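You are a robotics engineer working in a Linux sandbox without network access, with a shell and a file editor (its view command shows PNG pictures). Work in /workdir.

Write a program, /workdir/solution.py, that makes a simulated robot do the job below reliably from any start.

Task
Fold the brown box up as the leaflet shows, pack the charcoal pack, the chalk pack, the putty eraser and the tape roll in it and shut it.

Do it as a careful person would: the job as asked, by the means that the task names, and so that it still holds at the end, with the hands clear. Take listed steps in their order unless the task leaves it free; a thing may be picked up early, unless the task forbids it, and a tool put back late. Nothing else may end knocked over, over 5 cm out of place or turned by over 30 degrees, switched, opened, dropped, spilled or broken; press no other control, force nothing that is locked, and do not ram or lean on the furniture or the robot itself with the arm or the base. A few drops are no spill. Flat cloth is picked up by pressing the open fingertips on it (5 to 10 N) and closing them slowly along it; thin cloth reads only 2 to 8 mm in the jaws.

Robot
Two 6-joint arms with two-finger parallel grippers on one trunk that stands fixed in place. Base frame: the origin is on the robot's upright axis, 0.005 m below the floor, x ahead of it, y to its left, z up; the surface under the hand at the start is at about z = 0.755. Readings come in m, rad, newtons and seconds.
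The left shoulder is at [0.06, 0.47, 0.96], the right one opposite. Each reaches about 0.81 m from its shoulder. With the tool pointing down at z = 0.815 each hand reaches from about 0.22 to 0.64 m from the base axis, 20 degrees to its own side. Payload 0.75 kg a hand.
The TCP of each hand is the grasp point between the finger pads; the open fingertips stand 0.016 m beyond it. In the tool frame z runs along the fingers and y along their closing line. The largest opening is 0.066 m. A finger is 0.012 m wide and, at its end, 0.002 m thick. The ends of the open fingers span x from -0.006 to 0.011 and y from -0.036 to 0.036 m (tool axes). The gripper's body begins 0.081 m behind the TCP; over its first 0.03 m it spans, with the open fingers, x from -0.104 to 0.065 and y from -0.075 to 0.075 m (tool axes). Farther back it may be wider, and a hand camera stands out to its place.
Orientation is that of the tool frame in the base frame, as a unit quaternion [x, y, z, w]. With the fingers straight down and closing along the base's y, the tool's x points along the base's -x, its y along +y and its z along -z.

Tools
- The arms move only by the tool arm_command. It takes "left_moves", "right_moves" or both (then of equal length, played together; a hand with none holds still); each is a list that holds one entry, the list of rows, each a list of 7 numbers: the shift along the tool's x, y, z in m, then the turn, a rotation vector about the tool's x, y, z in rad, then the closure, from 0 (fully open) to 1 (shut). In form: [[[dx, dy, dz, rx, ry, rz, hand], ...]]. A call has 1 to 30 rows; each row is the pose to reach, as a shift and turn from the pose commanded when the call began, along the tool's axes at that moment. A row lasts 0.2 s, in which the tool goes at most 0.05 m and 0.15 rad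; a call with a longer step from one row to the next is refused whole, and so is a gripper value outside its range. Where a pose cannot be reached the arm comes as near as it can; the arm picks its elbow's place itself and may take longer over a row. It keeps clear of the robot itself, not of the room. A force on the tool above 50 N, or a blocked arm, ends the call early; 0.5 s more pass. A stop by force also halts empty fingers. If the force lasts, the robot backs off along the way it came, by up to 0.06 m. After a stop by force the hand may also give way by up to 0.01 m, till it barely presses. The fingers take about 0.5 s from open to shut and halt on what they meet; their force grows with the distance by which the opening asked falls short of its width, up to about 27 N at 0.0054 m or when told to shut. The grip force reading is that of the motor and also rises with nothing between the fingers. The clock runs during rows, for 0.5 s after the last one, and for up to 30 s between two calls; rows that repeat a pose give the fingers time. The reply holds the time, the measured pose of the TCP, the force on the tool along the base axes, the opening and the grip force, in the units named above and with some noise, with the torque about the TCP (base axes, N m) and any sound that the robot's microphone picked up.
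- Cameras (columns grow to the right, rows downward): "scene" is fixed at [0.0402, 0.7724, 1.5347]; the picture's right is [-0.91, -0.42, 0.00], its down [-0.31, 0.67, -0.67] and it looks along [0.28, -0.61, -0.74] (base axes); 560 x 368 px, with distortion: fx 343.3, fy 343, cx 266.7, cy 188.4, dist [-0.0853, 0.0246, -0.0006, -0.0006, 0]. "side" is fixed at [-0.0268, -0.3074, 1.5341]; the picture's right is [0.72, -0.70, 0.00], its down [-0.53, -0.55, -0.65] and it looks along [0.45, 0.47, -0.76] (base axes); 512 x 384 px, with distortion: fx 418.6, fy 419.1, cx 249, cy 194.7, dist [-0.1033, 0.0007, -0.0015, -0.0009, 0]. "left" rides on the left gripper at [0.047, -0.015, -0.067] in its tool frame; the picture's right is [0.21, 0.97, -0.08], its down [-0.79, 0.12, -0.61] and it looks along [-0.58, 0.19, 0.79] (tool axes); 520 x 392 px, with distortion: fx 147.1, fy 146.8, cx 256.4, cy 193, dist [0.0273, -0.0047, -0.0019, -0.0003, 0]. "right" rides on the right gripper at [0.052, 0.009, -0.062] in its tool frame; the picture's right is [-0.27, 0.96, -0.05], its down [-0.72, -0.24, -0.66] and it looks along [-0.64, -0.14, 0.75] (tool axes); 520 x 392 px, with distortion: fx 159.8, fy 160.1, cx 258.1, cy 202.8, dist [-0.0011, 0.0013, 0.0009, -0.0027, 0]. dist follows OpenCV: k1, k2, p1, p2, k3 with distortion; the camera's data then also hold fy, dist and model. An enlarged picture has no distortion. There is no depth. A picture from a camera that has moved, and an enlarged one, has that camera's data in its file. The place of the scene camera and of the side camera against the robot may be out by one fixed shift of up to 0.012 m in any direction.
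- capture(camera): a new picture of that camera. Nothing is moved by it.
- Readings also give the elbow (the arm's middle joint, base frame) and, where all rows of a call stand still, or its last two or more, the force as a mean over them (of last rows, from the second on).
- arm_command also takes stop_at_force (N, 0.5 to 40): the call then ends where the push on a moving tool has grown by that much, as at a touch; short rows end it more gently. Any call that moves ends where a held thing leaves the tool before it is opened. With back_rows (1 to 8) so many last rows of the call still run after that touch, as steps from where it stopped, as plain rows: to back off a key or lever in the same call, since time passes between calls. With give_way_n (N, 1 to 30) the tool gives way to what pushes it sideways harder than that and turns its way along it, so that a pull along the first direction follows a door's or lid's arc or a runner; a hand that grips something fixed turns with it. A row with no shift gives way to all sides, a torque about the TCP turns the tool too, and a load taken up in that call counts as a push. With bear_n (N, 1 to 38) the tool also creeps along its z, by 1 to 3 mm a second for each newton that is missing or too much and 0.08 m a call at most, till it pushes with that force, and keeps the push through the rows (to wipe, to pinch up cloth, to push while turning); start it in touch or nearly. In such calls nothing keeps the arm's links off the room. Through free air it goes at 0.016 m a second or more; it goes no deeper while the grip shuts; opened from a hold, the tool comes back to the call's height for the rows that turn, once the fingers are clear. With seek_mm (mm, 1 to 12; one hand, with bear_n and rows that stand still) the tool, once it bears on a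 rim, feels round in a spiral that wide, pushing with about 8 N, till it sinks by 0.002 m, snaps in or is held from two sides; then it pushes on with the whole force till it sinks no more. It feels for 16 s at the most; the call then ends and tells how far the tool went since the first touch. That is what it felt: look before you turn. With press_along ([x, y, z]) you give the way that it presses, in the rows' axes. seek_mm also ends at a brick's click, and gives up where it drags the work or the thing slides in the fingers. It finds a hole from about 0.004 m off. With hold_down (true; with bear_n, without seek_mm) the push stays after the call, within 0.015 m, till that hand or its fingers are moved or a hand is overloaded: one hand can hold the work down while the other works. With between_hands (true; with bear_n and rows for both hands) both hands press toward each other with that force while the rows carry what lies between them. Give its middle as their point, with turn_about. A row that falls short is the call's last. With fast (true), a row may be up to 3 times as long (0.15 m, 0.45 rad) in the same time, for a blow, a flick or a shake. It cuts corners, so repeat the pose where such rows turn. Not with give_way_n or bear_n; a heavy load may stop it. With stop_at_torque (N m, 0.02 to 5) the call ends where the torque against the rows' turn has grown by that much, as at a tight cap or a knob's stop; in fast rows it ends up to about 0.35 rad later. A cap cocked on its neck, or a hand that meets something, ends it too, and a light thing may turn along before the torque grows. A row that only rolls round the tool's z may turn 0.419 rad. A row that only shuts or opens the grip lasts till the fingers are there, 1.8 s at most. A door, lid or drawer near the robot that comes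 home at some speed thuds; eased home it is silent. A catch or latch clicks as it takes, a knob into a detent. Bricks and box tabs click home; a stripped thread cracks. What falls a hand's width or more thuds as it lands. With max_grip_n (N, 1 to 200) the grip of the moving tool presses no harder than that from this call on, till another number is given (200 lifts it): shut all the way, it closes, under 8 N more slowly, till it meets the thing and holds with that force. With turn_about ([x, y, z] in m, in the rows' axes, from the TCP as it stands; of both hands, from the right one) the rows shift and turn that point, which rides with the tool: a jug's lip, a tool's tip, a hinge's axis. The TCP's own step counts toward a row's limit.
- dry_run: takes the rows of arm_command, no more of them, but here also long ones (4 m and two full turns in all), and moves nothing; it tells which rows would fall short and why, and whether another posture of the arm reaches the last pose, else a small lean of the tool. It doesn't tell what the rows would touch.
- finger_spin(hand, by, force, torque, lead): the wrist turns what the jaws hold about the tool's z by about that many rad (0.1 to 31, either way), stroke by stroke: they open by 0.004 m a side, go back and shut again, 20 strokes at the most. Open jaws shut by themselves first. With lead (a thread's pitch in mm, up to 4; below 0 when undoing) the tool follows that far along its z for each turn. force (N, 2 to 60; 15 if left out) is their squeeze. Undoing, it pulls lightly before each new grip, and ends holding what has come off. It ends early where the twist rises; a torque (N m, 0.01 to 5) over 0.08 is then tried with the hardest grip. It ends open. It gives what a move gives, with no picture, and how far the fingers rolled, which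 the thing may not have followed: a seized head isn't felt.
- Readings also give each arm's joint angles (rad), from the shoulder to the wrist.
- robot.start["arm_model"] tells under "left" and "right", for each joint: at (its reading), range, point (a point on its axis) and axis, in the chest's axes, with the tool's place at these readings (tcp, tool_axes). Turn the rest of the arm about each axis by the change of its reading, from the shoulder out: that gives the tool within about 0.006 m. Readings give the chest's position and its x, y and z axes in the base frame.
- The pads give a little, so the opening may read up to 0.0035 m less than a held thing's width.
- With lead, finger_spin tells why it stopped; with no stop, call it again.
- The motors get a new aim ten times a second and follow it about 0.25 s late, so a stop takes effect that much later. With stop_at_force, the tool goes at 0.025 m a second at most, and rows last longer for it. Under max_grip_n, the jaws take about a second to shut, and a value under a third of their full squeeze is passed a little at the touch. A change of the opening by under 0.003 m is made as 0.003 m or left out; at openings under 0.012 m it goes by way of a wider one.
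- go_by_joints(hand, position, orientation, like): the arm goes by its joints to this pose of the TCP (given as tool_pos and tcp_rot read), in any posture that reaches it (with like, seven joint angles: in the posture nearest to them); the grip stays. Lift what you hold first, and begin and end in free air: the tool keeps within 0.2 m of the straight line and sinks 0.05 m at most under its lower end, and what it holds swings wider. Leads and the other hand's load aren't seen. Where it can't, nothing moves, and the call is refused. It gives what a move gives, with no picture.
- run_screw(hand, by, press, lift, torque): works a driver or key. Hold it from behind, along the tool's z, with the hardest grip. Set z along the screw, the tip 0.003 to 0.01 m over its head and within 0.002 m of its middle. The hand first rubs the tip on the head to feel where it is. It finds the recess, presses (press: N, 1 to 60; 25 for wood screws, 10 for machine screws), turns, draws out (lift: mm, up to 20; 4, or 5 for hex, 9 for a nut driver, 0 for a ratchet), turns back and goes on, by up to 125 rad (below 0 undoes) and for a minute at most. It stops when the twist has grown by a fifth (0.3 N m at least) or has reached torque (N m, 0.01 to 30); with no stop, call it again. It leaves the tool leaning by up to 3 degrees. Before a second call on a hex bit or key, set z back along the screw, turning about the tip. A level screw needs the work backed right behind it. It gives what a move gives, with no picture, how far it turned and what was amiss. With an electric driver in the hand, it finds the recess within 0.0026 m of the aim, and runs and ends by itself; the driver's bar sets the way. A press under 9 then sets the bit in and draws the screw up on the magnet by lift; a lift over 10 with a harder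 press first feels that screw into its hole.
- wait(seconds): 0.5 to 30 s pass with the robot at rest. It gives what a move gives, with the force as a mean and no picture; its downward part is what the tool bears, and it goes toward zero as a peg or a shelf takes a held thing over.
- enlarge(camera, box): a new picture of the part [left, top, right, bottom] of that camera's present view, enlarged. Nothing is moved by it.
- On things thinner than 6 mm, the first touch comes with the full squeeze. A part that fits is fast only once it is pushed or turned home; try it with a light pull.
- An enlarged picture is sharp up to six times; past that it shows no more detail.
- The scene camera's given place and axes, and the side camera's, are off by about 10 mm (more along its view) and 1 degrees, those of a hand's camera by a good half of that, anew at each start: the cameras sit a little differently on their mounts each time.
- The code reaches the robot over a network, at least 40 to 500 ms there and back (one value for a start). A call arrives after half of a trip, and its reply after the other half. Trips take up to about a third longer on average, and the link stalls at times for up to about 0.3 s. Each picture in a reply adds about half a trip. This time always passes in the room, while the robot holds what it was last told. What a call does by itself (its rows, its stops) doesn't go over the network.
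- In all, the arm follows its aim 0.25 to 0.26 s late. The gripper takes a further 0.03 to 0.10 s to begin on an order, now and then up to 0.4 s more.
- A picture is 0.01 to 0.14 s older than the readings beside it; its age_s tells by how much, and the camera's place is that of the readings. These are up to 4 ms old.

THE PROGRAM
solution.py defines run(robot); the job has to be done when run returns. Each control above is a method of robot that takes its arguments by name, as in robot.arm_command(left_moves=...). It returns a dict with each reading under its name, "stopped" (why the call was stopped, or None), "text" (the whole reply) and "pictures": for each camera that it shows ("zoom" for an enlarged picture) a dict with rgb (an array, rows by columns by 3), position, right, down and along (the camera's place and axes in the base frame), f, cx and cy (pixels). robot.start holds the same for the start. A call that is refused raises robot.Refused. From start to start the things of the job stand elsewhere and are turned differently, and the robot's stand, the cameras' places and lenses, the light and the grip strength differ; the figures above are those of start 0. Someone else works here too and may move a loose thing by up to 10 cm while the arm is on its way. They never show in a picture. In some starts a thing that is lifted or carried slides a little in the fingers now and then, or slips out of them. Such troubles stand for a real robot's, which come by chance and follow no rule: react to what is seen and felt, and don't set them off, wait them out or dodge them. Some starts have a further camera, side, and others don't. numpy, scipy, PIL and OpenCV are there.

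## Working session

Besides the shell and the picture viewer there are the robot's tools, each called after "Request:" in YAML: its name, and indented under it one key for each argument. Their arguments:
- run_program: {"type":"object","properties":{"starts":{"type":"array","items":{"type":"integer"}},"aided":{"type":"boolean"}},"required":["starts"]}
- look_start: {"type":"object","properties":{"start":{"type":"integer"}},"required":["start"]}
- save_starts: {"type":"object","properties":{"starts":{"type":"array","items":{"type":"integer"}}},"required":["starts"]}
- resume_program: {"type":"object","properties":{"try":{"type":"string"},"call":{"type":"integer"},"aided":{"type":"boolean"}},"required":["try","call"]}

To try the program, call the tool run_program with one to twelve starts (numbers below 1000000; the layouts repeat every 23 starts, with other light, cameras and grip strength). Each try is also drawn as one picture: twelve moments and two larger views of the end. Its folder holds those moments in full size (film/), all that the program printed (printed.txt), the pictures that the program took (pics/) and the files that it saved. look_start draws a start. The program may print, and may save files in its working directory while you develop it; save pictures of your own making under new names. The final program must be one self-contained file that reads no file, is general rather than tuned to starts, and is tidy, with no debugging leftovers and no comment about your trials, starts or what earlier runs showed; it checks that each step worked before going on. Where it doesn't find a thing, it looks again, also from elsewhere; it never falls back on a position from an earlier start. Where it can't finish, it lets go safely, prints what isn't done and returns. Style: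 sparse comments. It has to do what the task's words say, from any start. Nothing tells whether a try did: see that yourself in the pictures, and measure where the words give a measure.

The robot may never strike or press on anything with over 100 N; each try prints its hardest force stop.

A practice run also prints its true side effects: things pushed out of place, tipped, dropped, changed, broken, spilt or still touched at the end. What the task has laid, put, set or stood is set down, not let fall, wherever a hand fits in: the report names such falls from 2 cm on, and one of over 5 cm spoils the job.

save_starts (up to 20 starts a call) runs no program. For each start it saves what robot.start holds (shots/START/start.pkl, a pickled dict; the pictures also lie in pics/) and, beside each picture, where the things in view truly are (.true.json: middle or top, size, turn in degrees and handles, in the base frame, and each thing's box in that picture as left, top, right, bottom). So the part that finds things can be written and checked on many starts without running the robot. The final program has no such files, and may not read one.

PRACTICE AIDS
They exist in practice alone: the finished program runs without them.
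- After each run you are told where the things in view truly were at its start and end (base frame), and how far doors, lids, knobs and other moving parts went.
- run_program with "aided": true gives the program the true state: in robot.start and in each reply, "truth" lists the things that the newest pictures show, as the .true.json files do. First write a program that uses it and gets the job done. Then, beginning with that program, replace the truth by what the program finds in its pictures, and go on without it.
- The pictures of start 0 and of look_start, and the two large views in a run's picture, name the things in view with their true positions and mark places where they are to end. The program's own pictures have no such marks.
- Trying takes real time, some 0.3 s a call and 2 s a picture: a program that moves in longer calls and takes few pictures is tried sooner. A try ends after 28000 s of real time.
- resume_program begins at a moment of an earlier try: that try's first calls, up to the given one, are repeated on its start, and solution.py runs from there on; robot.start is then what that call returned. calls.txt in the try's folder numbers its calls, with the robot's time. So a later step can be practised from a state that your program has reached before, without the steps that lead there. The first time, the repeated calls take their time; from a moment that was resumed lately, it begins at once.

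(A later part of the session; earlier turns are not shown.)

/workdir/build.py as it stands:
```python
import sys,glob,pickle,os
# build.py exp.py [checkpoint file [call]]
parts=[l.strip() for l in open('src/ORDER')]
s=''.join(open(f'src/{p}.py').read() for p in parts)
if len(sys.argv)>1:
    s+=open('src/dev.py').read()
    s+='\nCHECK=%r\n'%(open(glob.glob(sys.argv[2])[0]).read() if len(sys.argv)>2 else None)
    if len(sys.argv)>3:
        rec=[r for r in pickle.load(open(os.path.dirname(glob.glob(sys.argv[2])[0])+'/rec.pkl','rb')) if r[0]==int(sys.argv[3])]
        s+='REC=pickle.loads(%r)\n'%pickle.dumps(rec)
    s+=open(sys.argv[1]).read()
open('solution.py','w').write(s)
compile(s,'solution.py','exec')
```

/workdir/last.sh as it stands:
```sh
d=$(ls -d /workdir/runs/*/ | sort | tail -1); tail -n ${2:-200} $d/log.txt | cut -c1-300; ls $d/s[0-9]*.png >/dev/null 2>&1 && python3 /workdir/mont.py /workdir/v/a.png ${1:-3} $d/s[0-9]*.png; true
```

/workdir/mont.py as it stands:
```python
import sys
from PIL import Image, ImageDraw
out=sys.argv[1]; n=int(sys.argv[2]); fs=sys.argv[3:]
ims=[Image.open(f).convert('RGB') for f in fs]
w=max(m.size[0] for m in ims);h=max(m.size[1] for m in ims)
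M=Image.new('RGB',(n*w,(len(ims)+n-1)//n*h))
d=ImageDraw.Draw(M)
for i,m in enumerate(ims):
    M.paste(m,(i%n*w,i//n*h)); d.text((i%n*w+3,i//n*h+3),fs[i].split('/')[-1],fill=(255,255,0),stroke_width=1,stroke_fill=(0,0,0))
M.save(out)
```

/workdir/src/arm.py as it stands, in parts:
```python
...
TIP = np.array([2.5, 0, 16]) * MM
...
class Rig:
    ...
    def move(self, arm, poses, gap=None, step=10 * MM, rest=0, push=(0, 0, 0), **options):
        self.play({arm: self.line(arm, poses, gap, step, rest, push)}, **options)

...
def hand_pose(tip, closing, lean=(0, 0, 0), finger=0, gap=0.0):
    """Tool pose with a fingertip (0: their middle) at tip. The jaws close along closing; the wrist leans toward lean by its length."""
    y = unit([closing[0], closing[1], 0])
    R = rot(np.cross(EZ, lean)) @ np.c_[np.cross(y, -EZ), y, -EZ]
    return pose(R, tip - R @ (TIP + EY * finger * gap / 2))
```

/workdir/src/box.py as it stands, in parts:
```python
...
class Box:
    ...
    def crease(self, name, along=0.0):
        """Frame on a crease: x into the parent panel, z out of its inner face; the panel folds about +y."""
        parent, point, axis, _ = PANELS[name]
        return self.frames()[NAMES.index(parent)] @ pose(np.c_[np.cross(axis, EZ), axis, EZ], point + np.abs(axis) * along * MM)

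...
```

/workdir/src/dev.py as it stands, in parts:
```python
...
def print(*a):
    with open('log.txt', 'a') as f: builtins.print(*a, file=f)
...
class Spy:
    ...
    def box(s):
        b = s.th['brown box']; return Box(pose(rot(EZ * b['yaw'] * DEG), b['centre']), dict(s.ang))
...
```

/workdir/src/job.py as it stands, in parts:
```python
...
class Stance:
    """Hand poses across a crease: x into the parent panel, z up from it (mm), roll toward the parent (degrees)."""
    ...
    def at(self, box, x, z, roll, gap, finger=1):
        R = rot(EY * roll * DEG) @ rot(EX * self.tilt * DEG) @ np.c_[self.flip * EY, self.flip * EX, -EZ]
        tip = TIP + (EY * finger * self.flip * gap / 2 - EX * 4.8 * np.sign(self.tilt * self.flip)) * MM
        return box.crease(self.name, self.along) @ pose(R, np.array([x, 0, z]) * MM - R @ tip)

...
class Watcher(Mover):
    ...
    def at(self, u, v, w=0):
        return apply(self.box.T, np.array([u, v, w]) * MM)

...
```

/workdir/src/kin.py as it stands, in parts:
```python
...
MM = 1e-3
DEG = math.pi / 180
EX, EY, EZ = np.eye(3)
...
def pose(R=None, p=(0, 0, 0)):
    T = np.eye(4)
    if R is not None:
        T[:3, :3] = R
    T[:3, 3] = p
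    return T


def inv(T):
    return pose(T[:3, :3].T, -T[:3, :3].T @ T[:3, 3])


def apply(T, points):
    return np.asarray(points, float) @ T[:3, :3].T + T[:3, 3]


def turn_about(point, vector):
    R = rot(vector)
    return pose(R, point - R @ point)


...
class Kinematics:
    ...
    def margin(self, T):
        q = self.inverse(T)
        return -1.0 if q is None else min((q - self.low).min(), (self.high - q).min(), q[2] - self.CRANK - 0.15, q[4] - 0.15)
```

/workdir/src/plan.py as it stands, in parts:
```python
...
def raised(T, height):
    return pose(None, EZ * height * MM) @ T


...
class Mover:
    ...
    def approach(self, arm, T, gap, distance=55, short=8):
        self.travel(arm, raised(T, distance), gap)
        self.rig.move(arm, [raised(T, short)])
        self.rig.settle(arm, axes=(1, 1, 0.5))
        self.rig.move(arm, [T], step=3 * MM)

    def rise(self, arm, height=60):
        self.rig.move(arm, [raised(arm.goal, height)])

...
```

Request:
resume_program:
  try: "032_start0"
  call: 197
  aided: true

```text
start 0: the program ran to its end; ended at 739 s after 165 calls; force stops 0; side effects: none; picture: runs/041_start0/film.png
truly, at the start (base frame, m): brown box middle [0.468, 0.219, 0.756], turned 13.0 degrees; charcoal pack middle [0.326, -0.111, 0.771], turned 107.0 degrees; brown box inside top [0.468, 0.221, 0.758], turned 13.0 degrees; chalk pack middle [0.409, -0.101, 0.771], turned 160.0 degrees; putty eraser middle [0.484, -0.08, 0.771], turned 111.0 degrees; tape roll middle [0.576, -0.013, 0.771], turned -128.0 degrees; narrow green board middle [0.447, -0.073, 0.758], turned 108.0 degrees; red drape middle [0.419, -0.323, 0.773], its own corners [[0.386, -0.309, 0.755], [0.342, -0.379, 0.772], [0.495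, -0.379, 0.755], [0.438, -0.234, 0.755]], 28% lying open; brown box left side middle [0.357, 0.193, 0.756], turned to 0.0 degrees (shut 90.0, open 0.0); brown box left front ear middle [0.386, 0.074, 0.756], turned to -0.0 degrees (shut 90.0, open 0.0); brown box left back ear middle [0.33, 0.308, 0.756], turned to 0.0 degrees (shut 90.0, open 0.0); brown box inner wall middle [0.508, 0.053, 0.756], turned to 0.0 degrees (shut 90.0, open 0.0); brown box front wall middle [0.496, 0.103, 0.756], turned to -0.0 degrees (shut 90.0, open 0.0); brown box wall top middle [0.502, 0.078, 0.756], turned to -0.0 degrees (shut 90.0, open 0.0); brown box back wall middle [0.44, 0.335, 0.756], turned to -0.0 degrees (shut 90.0, open 0.0); brown box left lid wing middle [0.311, 0.425, 0.756], turned to 0.0 degrees (shut 90.0, open 0.0)
truly, at the end (base frame, m): brown box middle [0.376, 0.231, 0.756], turned 4.0 degrees; charcoal pack middle [0.326, -0.111, 0.771], turned 107.0 degrees; brown box inside top [0.376, 0.233, 0.758], turned 4.0 degrees; chalk pack middle [0.409, -0.101, 0.771], turned 160.0 degrees; putty eraser middle [0.484, -0.08, 0.771], turned 111.0 degrees; tape roll middle [0.576, -0.013, 0.771], turned -128.0 degrees; brown box right side middle [0.49, 0.238, 0.756], turned to -0.0 degrees (shut 90.0, open 0.0); brown box right front ear middle [0.497, 0.117, 0.757], turned to 1.0 degrees (shut 90.0, open 0.0); brown box right back ear middle [0.482, 0.357, 0.757], turned to 0.7 degrees (shut 90.0, open 0.0); brown box front wall middle [0.383, 0.112, 0.756], turned to 0.0 degrees (shut 90.0, open 0.0); brown box wall top middle [0.385, 0.086, 0.756], turned to -0.0 degrees (shut 90.0, open 0.0); brown box inner wall middle [0.387, 0.061, 0.756], turned to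 -0.0 degrees (shut 90.0, open 0.0); brown box back wall middle [0.368, 0.35, 0.756], turned to -0.0 degrees (shut 90.0, open 0.0); brown box left side middle [0.281, 0.225, 0.779], turned to 80.8 degrees (shut 90.0, open 0.0); box leaflet middle [0.749, 0.149, 0.887], turned -84.0 degrees; brown box left front ear middle [0.288, 0.103, 0.778], turned to -1.0 degrees (shut 90.0, open 0.0)
truly, parts that move: brown box left side turns from 90 (shut) to 0 (open) degrees: 0 at the start, 0 to 81.5 on the way, 80.8 at the end; brown box left front ear turns from 90 (shut) to 0 (open) degrees: -0 at the start, -1.1 to -0 on the way, -1 at the end; brown box left back ear turns from 90 (shut) to 0 (open) degrees: 0 at the start, -1.1 to 0 on the way, -1.1 at the end; brown box inner wall turns from 90 (shut) to 0 (open) degrees: 0 at the start, 0 to 0 on the way, -0 at the end; brown box front wall turns from 90 (shut) to 0 (open) degrees: -0 at the start, -0 to 0.3 on the way, 0 at the end; brown box wall top turns from 90 (shut) to 0 (open) degrees: -0 at the start, -0 to -0 on the way, -0 at the end; brown box back wall turns from 90 (shut) to 0 (open) degrees: -0 at the start, -0 to -0 on the way, -0 at the end; brown box left lid wing turns from 90 (shut) to 0 (open) degrees: 0 at the start, 0 to 0 on the way, 0 at the end
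```

```bash
cd /workdir && ./last.sh 2
```

```text
(9, 18, 0, 0, 1) sq z1.5/-0.9 o52.4 F8 a0.0 | r6 z1.6/6.7 o51.0 F9 a9.1 | r10 z1.4/7.7 o39.8 F12 a0.0 | rest-0.1 x0.396
(11, 18, 0, 0, 1) sq z1.3/-1.2 o48.3 F12 a0.1 | r6 z1.4/5.1 o39.3 F10 a0.6 | r10 z1.5/7.7 o39.1 F11 a0.6 | rest-0.1 x0.391
(13, 18, 0, 0, 1) sq z1.3/-1.1 o53.1 F11 a0.1 | r6 z1.4/5.2 o39.9 F13 a0.8 | r10 z1.3/7.5 o39.6 F12 a0.8 | rest-0.1 x0.388
(9, 18, 1, 0, 1) sq z1.3/-1.0 o54.3 F9 a0.1 | r3 z1.3/4.2 o52.9 F12 a6.4 | rest0.6 x0.385
(9, 18, 1, 0, 1) sq z1.3/-1.1 o52.6 F7 a0.6 | r6 z1.4/6.4 o50.3 F9 a9.1 | r10 z1.2/7.6 o40.0 F11 a0.0 | rest-0.1 x0.385
(11, 18, 1, 0, 1) sq z1.4/-1.1 o47.9 F8 a0.1 | r3 z1.4/3.8 o44.8 F8 a5.3 | rest0.3 x0.379
(11, 18, 1, 0, 1) sq z1.3/-1.2 o50.1 F12 a0.3 | r6 z1.3/5.2 o40.5 F11 a0.7 | r10 z1.2/7.6 o40.0 F10 a0.7 | rest-0.1 x0.379
(11, 18, 0, 15, 1) sq z2.8/0.6 o48.3 F6 a0.2 | r6 z2.2/5.8 o39.3 F11 a0.0 | r10 z2.4/8.4 o38.9 F10 a0.0 | rest0.6 x0.368
(11, 18, 0, -15, 1) sq z2.4/0.1 o50.5 F14 a0.0 | r6 z2.6/8.0 o50.3 F12 a10.2 | r10 z2.5/11.4 o50.0 F11 a14.2 | rest-0.1 x0.371
(11, 18, 0, 0, -1) sq z0.9/-1.4 o52.6 F10 a0.2 | r6 z1.2/5.1 o41.7 F9 a1.0 | r10 z1.3/7.9 o41.4 F10 a1.0 | rest-0.1 x0.373
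(13, 26, 0, 0, 1) sq z1.1/-1.3 o51.1 F14 a0.0 | r6 z1.1/4.6 o39.9 F16 a0.6 | r10 z1.4/7.3 o39.3 F14 a0.6 | rest-0.1 x0.373
CHECKPOINT end call 362
```

```bash
cd /workdir && cat > src/e2.py <<'E'
def experiment(J,rig,L,R,spy):
    J.frame[2,3]+=0.0037
    name,w,along=('side',1),45,-35
    for grip,force,tilt,top in ((9,18,0,10),(12,18,0,10),(9,13,0,10),(15,18,0,10),(11,18,0,14),(11,18,0,18),(11,18,0,22),(11,18,0,26)):
            J.box.T=J.frame@spy.box().T
            s=Stance(name,along,1,tilt)
            def tips():
                C=inv(J.box.crease(name))@L.tool
                return [round(apply(C,TIP+EY*f*s.flip*L.opening/2)[2]/MM,1) for f in (1,-1)]
            out=[]
            def b(tag): out.append(f'{tag} z{tips()[0]}/{tips()[1]} o{L.opening*1000:.1f} F{np.linalg.norm(L.force):.0f} a{spy.ang.get(name)} x{spy.th["brown box"]["centre"][0]}')
            press=-force*EZ; x=8; r0=-175/(w+x); shove=press+0.4*force*J.box.crease(name)[:3,0]
            J.approach(L,s.at(J.box,x,1.5,r0,w+x+3),(w+x+3)*MM,20)
            rig.move(L,[L.goal],push=press,rest=1)
            rig.move(L,[s.at(J.box,x+1,1.5,r0,w+x)],(w-5)*MM,push=shove,rest=3,max_grip_n=grip); b('sq')
            rig.move(L,[s.at(J.box,x+3+0.5*top,1.5,top,w+x)],step=3*MM,push=shove); b(f'r{top}')
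            rig.move(L,[s.at(J.box,x+3+0.5*top,3,top-4,w+x+6)],(w+x+6)*MM,rest=1); J.rise(L,25); out.append(f'rest{spy.ang.get(name)}')
            print((grip,force,tilt),' | '.join(out))
            if spy.ang.get(name)>3: break
            J.box.T=J.frame@spy.box().T
            rig.move(L,[s.at(J.box,-30,10,0,0)],0); rig.move(L,[s.at(J.box,-30,1.5,0,0)],push=-16*EZ,rest=1)
            rig.move(L,[pose(None,[0.4-J.box.T[0,3],0,0])@L.goal],push=-16*EZ+6*EX,rest=1); J.rise(L,15)
E
python3 build.py src/e2.py 'runs/032_start0/ck_end.txt'
```

```text
(no output)
```

Request:
resume_program:
  try: "032_start0"
  call: 197
  aided: true

```text
start 0: the program ran to its end; ended at 655 s after 104 calls; force stops 0; side effects: kit box right side is still touched; kit box left side is still touched; kit box left front ear is still touched; picture: runs/042_start0/film.png
truly, at the start (base frame, m): brown box middle [0.468, 0.219, 0.756], turned 13.0 degrees; charcoal pack middle [0.326, -0.111, 0.771], turned 107.0 degrees; brown box inside top [0.468, 0.221, 0.758], turned 13.0 degrees; chalk pack middle [0.409, -0.101, 0.771], turned 160.0 degrees; putty eraser middle [0.484, -0.08, 0.771], turned 111.0 degrees; tape roll middle [0.576, -0.013, 0.771], turned -128.0 degrees; narrow green board middle [0.447, -0.073, 0.758], turned 108.0 degrees; red drape middle [0.419, -0.323, 0.773], its own corners [[0.386, -0.309, 0.755], [0.342, -0.379, 0.772], [0.495, -0.379, 0.755], [0.438, -0.234, 0.755]], 28% lying open; brown box left side middle [0.357, 0.193, 0.756], turned to 0.0 degrees (shut 90.0, open 0.0); brown box left front ear middle [0.386, 0.074, 0.756], turned to -0.0 degrees (shut 90.0, open 0.0); brown box left back ear middle [0.33, 0.308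, 0.756], turned to 0.0 degrees (shut 90.0, open 0.0); brown box inner wall middle [0.508, 0.053, 0.756], turned to 0.0 degrees (shut 90.0, open 0.0); brown box front wall middle [0.496, 0.103, 0.756], turned to -0.0 degrees (shut 90.0, open 0.0); brown box wall top middle [0.502, 0.078, 0.756], turned to -0.0 degrees (shut 90.0, open 0.0); brown box back wall middle [0.44, 0.335, 0.756], turned to -0.0 degrees (shut 90.0, open 0.0); brown box left lid wing middle [0.311, 0.425, 0.756], turned to 0.0 degrees (shut 90.0, open 0.0)
truly, at the end (base frame, m): brown box middle [0.273, 0.268, 0.756], turned -6.0 degrees; charcoal pack middle [0.326, -0.111, 0.771], turned 107.0 degrees; brown box inside top [0.273, 0.269, 0.758], turned -6.0 degrees; chalk pack middle [0.409, -0.101, 0.771], turned 160.0 degrees; putty eraser middle [0.484, -0.08, 0.771], turned 111.0 degrees; tape roll middle [0.576, -0.013, 0.771], turned -128.0 degrees; brown box right side middle [0.387, 0.256, 0.756], turned to -0.0 degrees (shut 90.0, open 0.0); brown box right front ear middle [0.374, 0.135, 0.757], turned to 0.6 degrees (shut 90.0, open 0.0); brown box front wall middle [0.261, 0.149, 0.756], turned to 0.0 degrees (shut 90.0, open 0.0); brown box right back ear middle [0.399, 0.374, 0.756], turned to 0.6 degrees (shut 90.0, open 0.0); brown box wall top middle [0.258, 0.123, 0.756], turned to -0.3 degrees (shut 90.0, open 0.0); brown box inner wall middle [0.255, 0.098, 0.756], turned to 0.3 degrees (shut 90.0, open 0.0); brown box back wall middle [0.286, 0.386, 0.756], turned to -0.0 degrees (shut 90.0, open 0.0); brown box left side middle [0.186, 0.277, 0.779], turned to 99.5 degrees (shut 90.0, open 0.0); brown box left front ear middle [0.176, 0.156, 0.778], turned to 6.3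 degrees (shut 90.0, open 0.0); brown box left back ear middle [0.198, 0.395, 0.778], turned to -1.1 degrees (shut 90.0, open 0.0)
truly, parts that move: brown box left side turns from 90 (shut) to 0 (open) degrees: 0 at the start, 0 to 101.2 on the way, 99.5 at the end; brown box left front ear turns from 90 (shut) to 0 (open) degrees: -0 at the start, -1.1 to 12.2 on the way, 6.3 at the end; brown box left back ear turns from 90 (shut) to 0 (open) degrees: 0 at the start, -1.1 to 0 on the way, -1.1 at the end; brown box inner wall turns from 90 (shut) to 0 (open) degrees: 0 at the start, 0 to 0.5 on the way, 0.3 at the end; brown box front wall turns from 90 (shut) to 0 (open) degrees: -0 at the start, -0 to 0.3 on the way, 0 at the end; brown box wall top turns from 90 (shut) to 0 (open) degrees: -0 at the start, -0.3 to -0 on the way, -0.3 at the end; brown box back wall turns from 90 (shut) to 0 (open) degrees: -0 at the start, -0 to -0 on the way, -0 at the end; brown box left lid wing turns from 90 (shut) to 0 (open) degrees: 0 at the start, 0 to 0 on the way, 0 at the end
```

```bash
cd /workdir && ./last.sh 2
```

```text
(9, 18, 0) sq z2.2/-1.1 o40.7 F12 a-0.0 x0.374 | r10 z1.3/6.6 o37.9 F24 a0.0 x0.367 | rest0.0
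(12, 18, 0) sq z1.7/-1.1 o41.7 F21 a-0.0 x0.362 | r10 z1.1/6.3 o38.6 F24 a0.0 x0.349 | rest0.1
(9, 13, 0) sq z1.2/-1.8 o44.4 F17 a-0.0 x0.346 | r10 z1.0/6.4 o37.9 F21 a0.0 x0.336 | rest0.0
(15, 18, 0) sq z1.6/-1.8 o41.4 F19 a-0.0 x0.32 | r10 z0.7/5.8 o38.8 F23 a0.0 x0.31 | rest0.1
(11, 18, 0) sq z1.4/-2.1 o42.6 F17 a-0.0 x0.303 | r14 z0.6/8.4 o37.5 F25 a0.0 x0.294 | rest0.0
(11, 18, 0) sq z1.5/-1.8 o41.2 F13 a-0.0 x0.286 | r18 z0.3/10.8 o37.1 F25 a0.1 x0.281 | rest0.0
(11, 18, 0) sq z1.5/-1.9 o40.7 F14 a-0.0 x0.283 | r22 z0.6/14.0 o37.9 F20 a0.0 x0.276 | rest0.0
*top,1.5,top,w+x)],step=3*MM,push=shove); b(f'r{top}')
    ~~~~~~~~^^^^^^^^^^^^^^^^^^^^^^^^^^^^^^^^^^^^^^^^^^^^^^^^^^^^^^^^^^^^^^
  File "solution.py", line 445, in move
    self.play({arm: self.line(arm, poses, gap, step, rest, push)}, **options)
                    ~~~~~~~~~^^^^^^^^^^^^^^^^^^^^^^^^^^^^^^^^^^^
  File "solution.py", line 440, in line
    track += [(arm.solve(blend(A, B, (i + 1) / n)), now + (g - now) * (i + 1) / n, push) for i in range(n)]
               ~~~~~~~~~^^^^^^^^^^^^^^^^^^^^^^^^^^
  File "solution.py", line 355, in solve
    raise OutOfReach(f'the {self.name} hand cannot reach {np.round(T[:3, 3], 3)}')
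<run_path>.OutOfReach: the left hand cannot reach [0.4 0.2 0.8]

CHECKPOINT end call 301
```

```bash
cd /workdir && cat > src/e2.py <<'E'
def experiment(J,rig,L,R,spy):
    J.frame[2,3]+=0.0037
    name,w,along=('side',1),45,0
    for grip,force,tilt,top in ((9,18,0,10),(7,18,0,10),(9,13,0,10),(9,18,-15,10),(9,18,0,14),(9,18,0,18),(9,18,0,22),(9,18,0,26)):
            J.box.T=J.frame@spy.box().T
            s=Stance(name,along,1,tilt)
            def tips():
                C=inv(J.box.crease(name))@L.tool
                return [round(apply(C,TIP+EY*f*s.flip*L.opening/2)[2]/MM,1) for f in (1,-1)]
            out=[]
            def b(tag): out.append(f'{tag} z{tips()[0]}/{tips()[1]} o{L.opening*1000:.1f} F{np.linalg.norm(L.force):.0f} a{spy.ang.get(name)} x{spy.th["brown box"]["centre"][0]}')
            press=-force*EZ; x=8; r0=-165/(w+x); shove=press+0.25*force*J.box.crease(name)[:3,0]
            J.approach(L,s.at(J.box,x,1.5,r0,w+x+3),(w+x+3)*MM,20)
            rig.move(L,[L.goal],push=press,rest=1)
            rig.move(L,[s.at(J.box,x,1.5,r0,w+x)],(w-5)*MM,push=press,rest=3,max_grip_n=grip); b('sq')
            rig.move(L,[s.at(J.box,x+3+0.5*top,1.5,top,w+x)],step=3*MM,push=shove); b(f'r{top}')
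            rig.move(L,[s.at(J.box,x+3+0.5*top,3,top-4,w+x+6)],(w+x+6)*MM,rest=1); J.rise(L,60); out.append(f'rest{spy.ang.get(name)}')
            print((grip,force,tilt),' | '.join(out))
            if spy.ang.get(name)>3: break
            J.box.T=J.frame@spy.box().T
            if J.box.T[0,3]<0.385:
                T=hand_pose(J.at(-112,0,25),EX); J.approach(L,T,0); rig.move(L,[pose(None,[0.41-J.box.T[0,3],0,0])@T]); rig.move(L,[pose(None,[-0.01,0,0.06])@L.goal])
E
python3 build.py src/e2.py 'runs/032_start0/ck_end.txt'
```

```text
(no output)
```

Request:
resume_program:
  try: "032_start0"
  call: 197
  aided: true

```text
start 0: the program ran to its end; ended at 745 s after 128 calls; force stops 0; side effects: none; picture: runs/043_start0/film.png
truly, at the start (base frame, m): brown box middle [0.468, 0.219, 0.756], turned 13.0 degrees; charcoal pack middle [0.326, -0.111, 0.771], turned 107.0 degrees; brown box inside top [0.468, 0.221, 0.758], turned 13.0 degrees; chalk pack middle [0.409, -0.101, 0.771], turned 160.0 degrees; putty eraser middle [0.484, -0.08, 0.771], turned 111.0 degrees; tape roll middle [0.576, -0.013, 0.771], turned -128.0 degrees; narrow green board middle [0.447, -0.073, 0.758], turned 108.0 degrees; red drape middle [0.419, -0.323, 0.773], its own corners [[0.386, -0.309, 0.755], [0.342, -0.379, 0.772], [0.495, -0.379, 0.755], [0.438, -0.234, 0.755]], 28% lying open; brown box left side middle [0.357, 0.193, 0.756], turned to 0.0 degrees (shut 90.0, open 0.0); brown box left front ear middle [0.386, 0.074, 0.756], turned to -0.0 degrees (shut 90.0, open 0.0); brown box left back ear middle [0.33, 0.308, 0.756], turned to 0.0 degrees (shut 90.0, open 0.0); brown box inner wall middle [0.508, 0.053, 0.756], turned to 0.0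 degrees (shut 90.0, open 0.0); brown box front wall middle [0.496, 0.103, 0.756], turned to -0.0 degrees (shut 90.0, open 0.0); brown box wall top middle [0.502, 0.078, 0.756], turned to -0.0 degrees (shut 90.0, open 0.0); brown box back wall middle [0.44, 0.335, 0.756], turned to -0.0 degrees (shut 90.0, open 0.0); brown box left lid wing middle [0.311, 0.425, 0.756], turned to 0.0 degrees (shut 90.0, open 0.0)
truly, at the end (base frame, m): brown box middle [0.389, 0.243, 0.756], turned 6.0 degrees; charcoal pack middle [0.326, -0.111, 0.771], turned 107.0 degrees; brown box inside top [0.388, 0.245, 0.758], turned 6.0 degrees; chalk pack middle [0.409, -0.101, 0.771], turned 160.0 degrees; putty eraser middle [0.484, -0.08, 0.771], turned 111.0 degrees; tape roll middle [0.576, -0.013, 0.771], turned -128.0 degrees; brown box left side middle [0.294, 0.234, 0.779], turned to 81.6 degrees (shut 90.0, open 0.0); brown box left back ear middle [0.282, 0.352, 0.778], turned to -1.1 degrees (shut 90.0, open 0.0); brown box left front ear middle [0.305, 0.113, 0.778], turned to -1.0 degrees (shut 90.0, open 0.0); brown box back wall middle [0.377, 0.362, 0.756], turned to -0.0 degrees (shut 90.0, open 0.0); brown box front wall middle [0.4, 0.124, 0.756], turned to -0.0 degrees (shut 90.0, open 0.0); brown box wall top middle [0.403, 0.099, 0.756], turned to 0.0 degrees (shut 90.0, open 0.0); brown box inner wall middle [0.405, 0.073, 0.756], turned to 0.0 degrees (shut 90.0, open 0.0); brown box right side middle [0.502, 0.254, 0.757], turned to 0.8 degrees (shut 90.0, open 0.0); brown box left lid wing middle [0.262, 0.468, 0.756], turned to 0.0 degrees (shut 90.0, open 0.0); brown box right back ear middle [0.491, 0.372, 0.757], turned to 0.2 degrees (shut 90.0, open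 0.0)
truly, parts that move: brown box left side turns from 90 (shut) to 0 (open) degrees: 0 at the start, 0 to 100.7 on the way, 81.6 at the end; brown box left front ear turns from 90 (shut) to 0 (open) degrees: -0 at the start, -1.1 to -0 on the way, -1 at the end; brown box left back ear turns from 90 (shut) to 0 (open) degrees: 0 at the start, -1.1 to 0 on the way, -1.1 at the end; brown box inner wall turns from 90 (shut) to 0 (open) degrees: 0 at the start, 0 to 0 on the way, 0 at the end; brown box front wall turns from 90 (shut) to 0 (open) degrees: -0 at the start, -0 to 0.3 on the way, -0 at the end; brown box wall top turns from 90 (shut) to 0 (open) degrees: -0 at the start, -0 to -0 on the way, 0 at the end; brown box back wall turns from 90 (shut) to 0 (open) degrees: -0 at the start, -0 to -0 on the way, -0 at the end; brown box left lid wing turns from 90 (shut) to 0 (open) degrees: 0 at the start, 0 to 0 on the way, 0 at the end
```

```bash
cd /workdir && ./last.sh 2
```

```text
(9, 18, 0) sq z1.6/-0.7 o50.4 F23 a0.1 x0.396 | r10 z1.6/7.2 o37.9 F24 a0.9 x0.378 | rest0.9
(7, 18, 0) sq z1.3/-1.0 o49.7 F16 a1.0 x0.377 | r10 z1.3/7.1 o38.8 F22 a0.6 x0.358 | rest0.6
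(9, 13, 0) sq z1.2/-1.2 o51.0 F22 a0.0 x0.386 | r10 z1.4/7.5 o40.0 F20 a1.3 x0.369 | rest1.3
(9, 18, -15) sq z2.8/0.7 o53.6 F23 a1.4 x0.391 | r10 z2.9/9.3 o39.1 F23 a0.9 x0.379 | rest0.9
(9, 18, 0) sq z1.1/-1.2 o51.7 F22 a1.1 x0.377 | r14 z1.4/9.5 o37.9 F23 a0.3 x0.356 | rest0.3
(9, 18, 0) sq z1.7/-0.7 o51.7 F15 a0.3 x0.388 | r18 z1.9/12.8 o38.1 F22 a1.2 x0.369 | rest1.2
(9, 18, 0) sq z1.6/-0.8 o53.3 F21 a1.2 x0.391 | r22 z1.7/16.4 o40.5 F22 a0.3 x0.372 | rest0.3
(9, 18, 0) sq z1.5/-0.9 o51.0 F20 a0.3 x0.39 | r26 z1.9/18.2 o38.5 F18 a0.8 x0.368 | rest0.8
CHECKPOINT end call 325
```

```bash
cd /workdir
cat > src/e2.py <<'E'
def experiment(J,rig,L,R,spy):
    name=("side",1); J.frame[2,3]+=0.004
    for top,lift in ((25,3),(50,3)):
        J.box.T=J.frame@spy.box().T
        s=max((Stance(name,112,f,t) for f in (1,-1) for t in (0,)),key=lambda s:L.kin.margin(s.at(J.box,3,1.5,0,50)))
        def tips():
            C=inv(J.box.crease(name))@L.tool
            return [(apply(C,TIP+EY*f*s.flip*L.opening/2)/MM)[::2].round(1).tolist() for f in (1,-1)]
        def b(tag): print(tag,*tips(),f'o{L.opening*1000:.1f} g{spy.last["left_grip_force"]} F{np.linalg.norm(L.force):.0f}',spy.ang.get(name),spy.ang.get('back'),round(spy.th['brown box']['centre'][0]*1000),spy.th['brown box']['centre'][2])
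        g=40.2
        J.approach(L,s.at(J.box,-48,-1.5,-6,g,-1),g*MM); b('near')
        rig.move(L,[s.at(J.box,-41,-1.5,-6,g,-1)],push=-3*EZ,step=2*MM); b('pushed')
        rig.move(L,[s.at(J.box,-38,-1.5,0,g,-1)],push=-6*EZ,step=2*MM,rest=1); b('in')
        rig.move(L,[L.goal],30*MM,push=-6*EZ,rest=3,max_grip_n=200); b('squeeze')
        P=apply(L.tool,TIP+EY*s.flip*(L.opening/2+4*MM)-1.5*MM*EZ); axis=J.box.crease(name)[:3,1]; T=L.tool
        for r in (10,15,20,25,35,50):
            if r>top: break
            rig.move(L,[raised(turn_about(P,axis*r*DEG)@T,lift)],step=5*MM); b(f'roll{r}')
            if L.opening<0.034: break
        rig.move(L,[raised(turn_about(P,axis*r*0.6*DEG)@T,0)],step=5*MM)
        rig.move(L,[L.goal],45*MM,rest=2); J.rise(L,60); b('up')
        if spy.ang[name]>3: break
E
python3 build.py src/e2.py 'runs/032_start0/ck_end.txt'
```

```text
(no output)
```

Request:
resume_program:
  try: "032_start0"
  call: 197
  aided: true

```text
start 0: the program ran to its end; ended at 500 s after 14 calls; force stops 0; side effects: none; picture: runs/044_start0/film.png
truly, at the start (base frame, m): brown box middle [0.468, 0.219, 0.756], turned 13.0 degrees; charcoal pack middle [0.326, -0.111, 0.771], turned 107.0 degrees; brown box inside top [0.468, 0.221, 0.758], turned 13.0 degrees; chalk pack middle [0.409, -0.101, 0.771], turned 160.0 degrees; putty eraser middle [0.484, -0.08, 0.771], turned 111.0 degrees; tape roll middle [0.576, -0.013, 0.771], turned -128.0 degrees; narrow green board middle [0.447, -0.073, 0.758], turned 108.0 degrees; red drape middle [0.419, -0.323, 0.773], its own corners [[0.386, -0.309, 0.755], [0.342, -0.379, 0.772], [0.495, -0.379, 0.755], [0.438, -0.234, 0.755]], 28% lying open; brown box left side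 middle [0.357, 0.193, 0.756], turned to 0.0 degrees (shut 90.0, open 0.0); brown box left front ear middle [0.386, 0.074, 0.756], turned to -0.0 degrees (shut 90.0, open 0.0); brown box left back ear middle [0.33, 0.308, 0.756], turned to 0.0 degrees (shut 90.0, open 0.0); brown box inner wall middle [0.508, 0.053, 0.756], turned to 0.0 degrees (shut 90.0, open 0.0); brown box front wall middle [0.496, 0.103, 0.756], turned to -0.0 degrees (shut 90.0, open 0.0); brown box wall top middle [0.502, 0.078, 0.756], turned to -0.0 degrees (shut 90.0, open 0.0); brown box back wall middle [0.44, 0.335, 0.756], turned to -0.0 degrees (shut 90.0, open 0.0); brown box left lid wing middle [0.311, 0.425, 0.756], turned to 0.0 degrees (shut 90.0, open 0.0)
truly, at the end (base frame, m): brown box middle [0.388, 0.235, 0.756], turned 0.0 degrees; charcoal pack middle [0.326, -0.111, 0.771], turned 107.0 degrees; brown box inside top [0.388, 0.237, 0.758], turned 0.0 degrees; chalk pack middle [0.409, -0.101, 0.771], turned 160.0 degrees; putty eraser middle [0.484, -0.08, 0.771], turned 111.0 degrees; tape roll middle [0.576, -0.013, 0.771], turned -128.0 degrees; brown box right back ear middle [0.501, 0.355, 0.759], turned to 0.5 degrees (shut 90.0, open 0.0); brown box right side middle [0.502, 0.236, 0.758], turned to 5.5 degrees (shut 90.0, open 0.0); brown box back wall middle [0.388, 0.355, 0.756], turned to -0.0 degrees (shut 90.0, open 0.0); brown box right lid wing middle [0.492, 0.472, 0.756], turned to 0.3 degrees (shut 90.0, open 0.0); brown box lid middle [0.387, 0.469, 0.756], turned to 0.0 degrees (shut 90.0, open 0.0); brown box left back ear middle [0.292, 0.354, 0.778], turned to -1.1 degrees (shut 90.0, open 0.0); brown box left side middle [0.293, 0.235, 0.779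], turned to 81.3 degrees (shut 90.0, open 0.0); brown box right front ear middle [0.503, 0.114, 0.759], turned to 0.3 degrees (shut 90.0, open 0.0); brown box left lid wing middle [0.283, 0.471, 0.756], turned to 0.3 degrees (shut 90.0, open 0.0); brown box lid flap middle [0.387, 0.578, 0.756], turned to 0.0 degrees (shut 90.0, open 0.0)
truly, parts that move: brown box left side turns from 90 (shut) to 0 (open) degrees: 0 at the start, 0 to 81.5 on the way, 81.3 at the end; brown box left front ear turns from 90 (shut) to 0 (open) degrees: -0 at the start, -0 to -0 on the way, -0 at the end; brown box left back ear turns from 90 (shut) to 0 (open) degrees: 0 at the start, -1.1 to 0 on the way, -1.1 at the end; brown box inner wall turns from 90 (shut) to 0 (open) degrees: 0 at the start, 0 to 0 on the way, -0 at the end; brown box front wall turns from 90 (shut) to 0 (open) degrees: -0 at the start, -0 to 0.3 on the way, 0.3 at the end; brown box wall top turns from 90 (shut) to 0 (open) degrees: -0 at the start, -0 to -0 on the way, -0 at the end; brown box back wall turns from 90 (shut) to 0 (open) degrees: -0 at the start, -0 to 0.5 on the way, -0 at the end; brown box left lid wing turns from 90 (shut) to 0 (open) degrees: 0 at the start, 0 to 0.3 on the way, 0.3 at the end
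```

```bash
cd /workdir && ./last.sh 2
```

```text
near [-8.0, 3.3] [-47.8, -0.5] o40.0 g0.2 F15 0.0 -0.0 396 0.756
pushed [-1.7, 3.1] [-41.7, -0.7] o40.2 g0.6 F20 0.0 -0.0 393 0.756
in [1.2, -1.1] [-39.1, -1.0] o40.3 g0.3 F19 -0.0 -0.0 391 0.756
squeeze [0.8, -1.1] [-37.6, -0.9] o38.4 g22.4 F18 0.1 0.0 390 0.756
roll10 [1.2, 2.3] [-36.7, 9.3] o38.5 g22.5 F18 9.2 0.3 390 0.758
roll15 [0.8, 2.4] [-36.4, 12.6] o38.5 g22.3 F16 13.9 0.3 390 0.758
roll20 [0.4, 3.0] [-35.6, 16.6] o38.5 g22.0 F16 17.5 0.4 390 0.758
roll25 [-0.1, 4.2] [-34.9, 20.7] o38.5 g22.2 F15 21.7 0.5 390 0.759
up [2.6, 60.5] [-39.7, 77.2] o45.5 g0.0 F9 5.5 -0.0 388 0.756
CHECKPOINT end call 211
```

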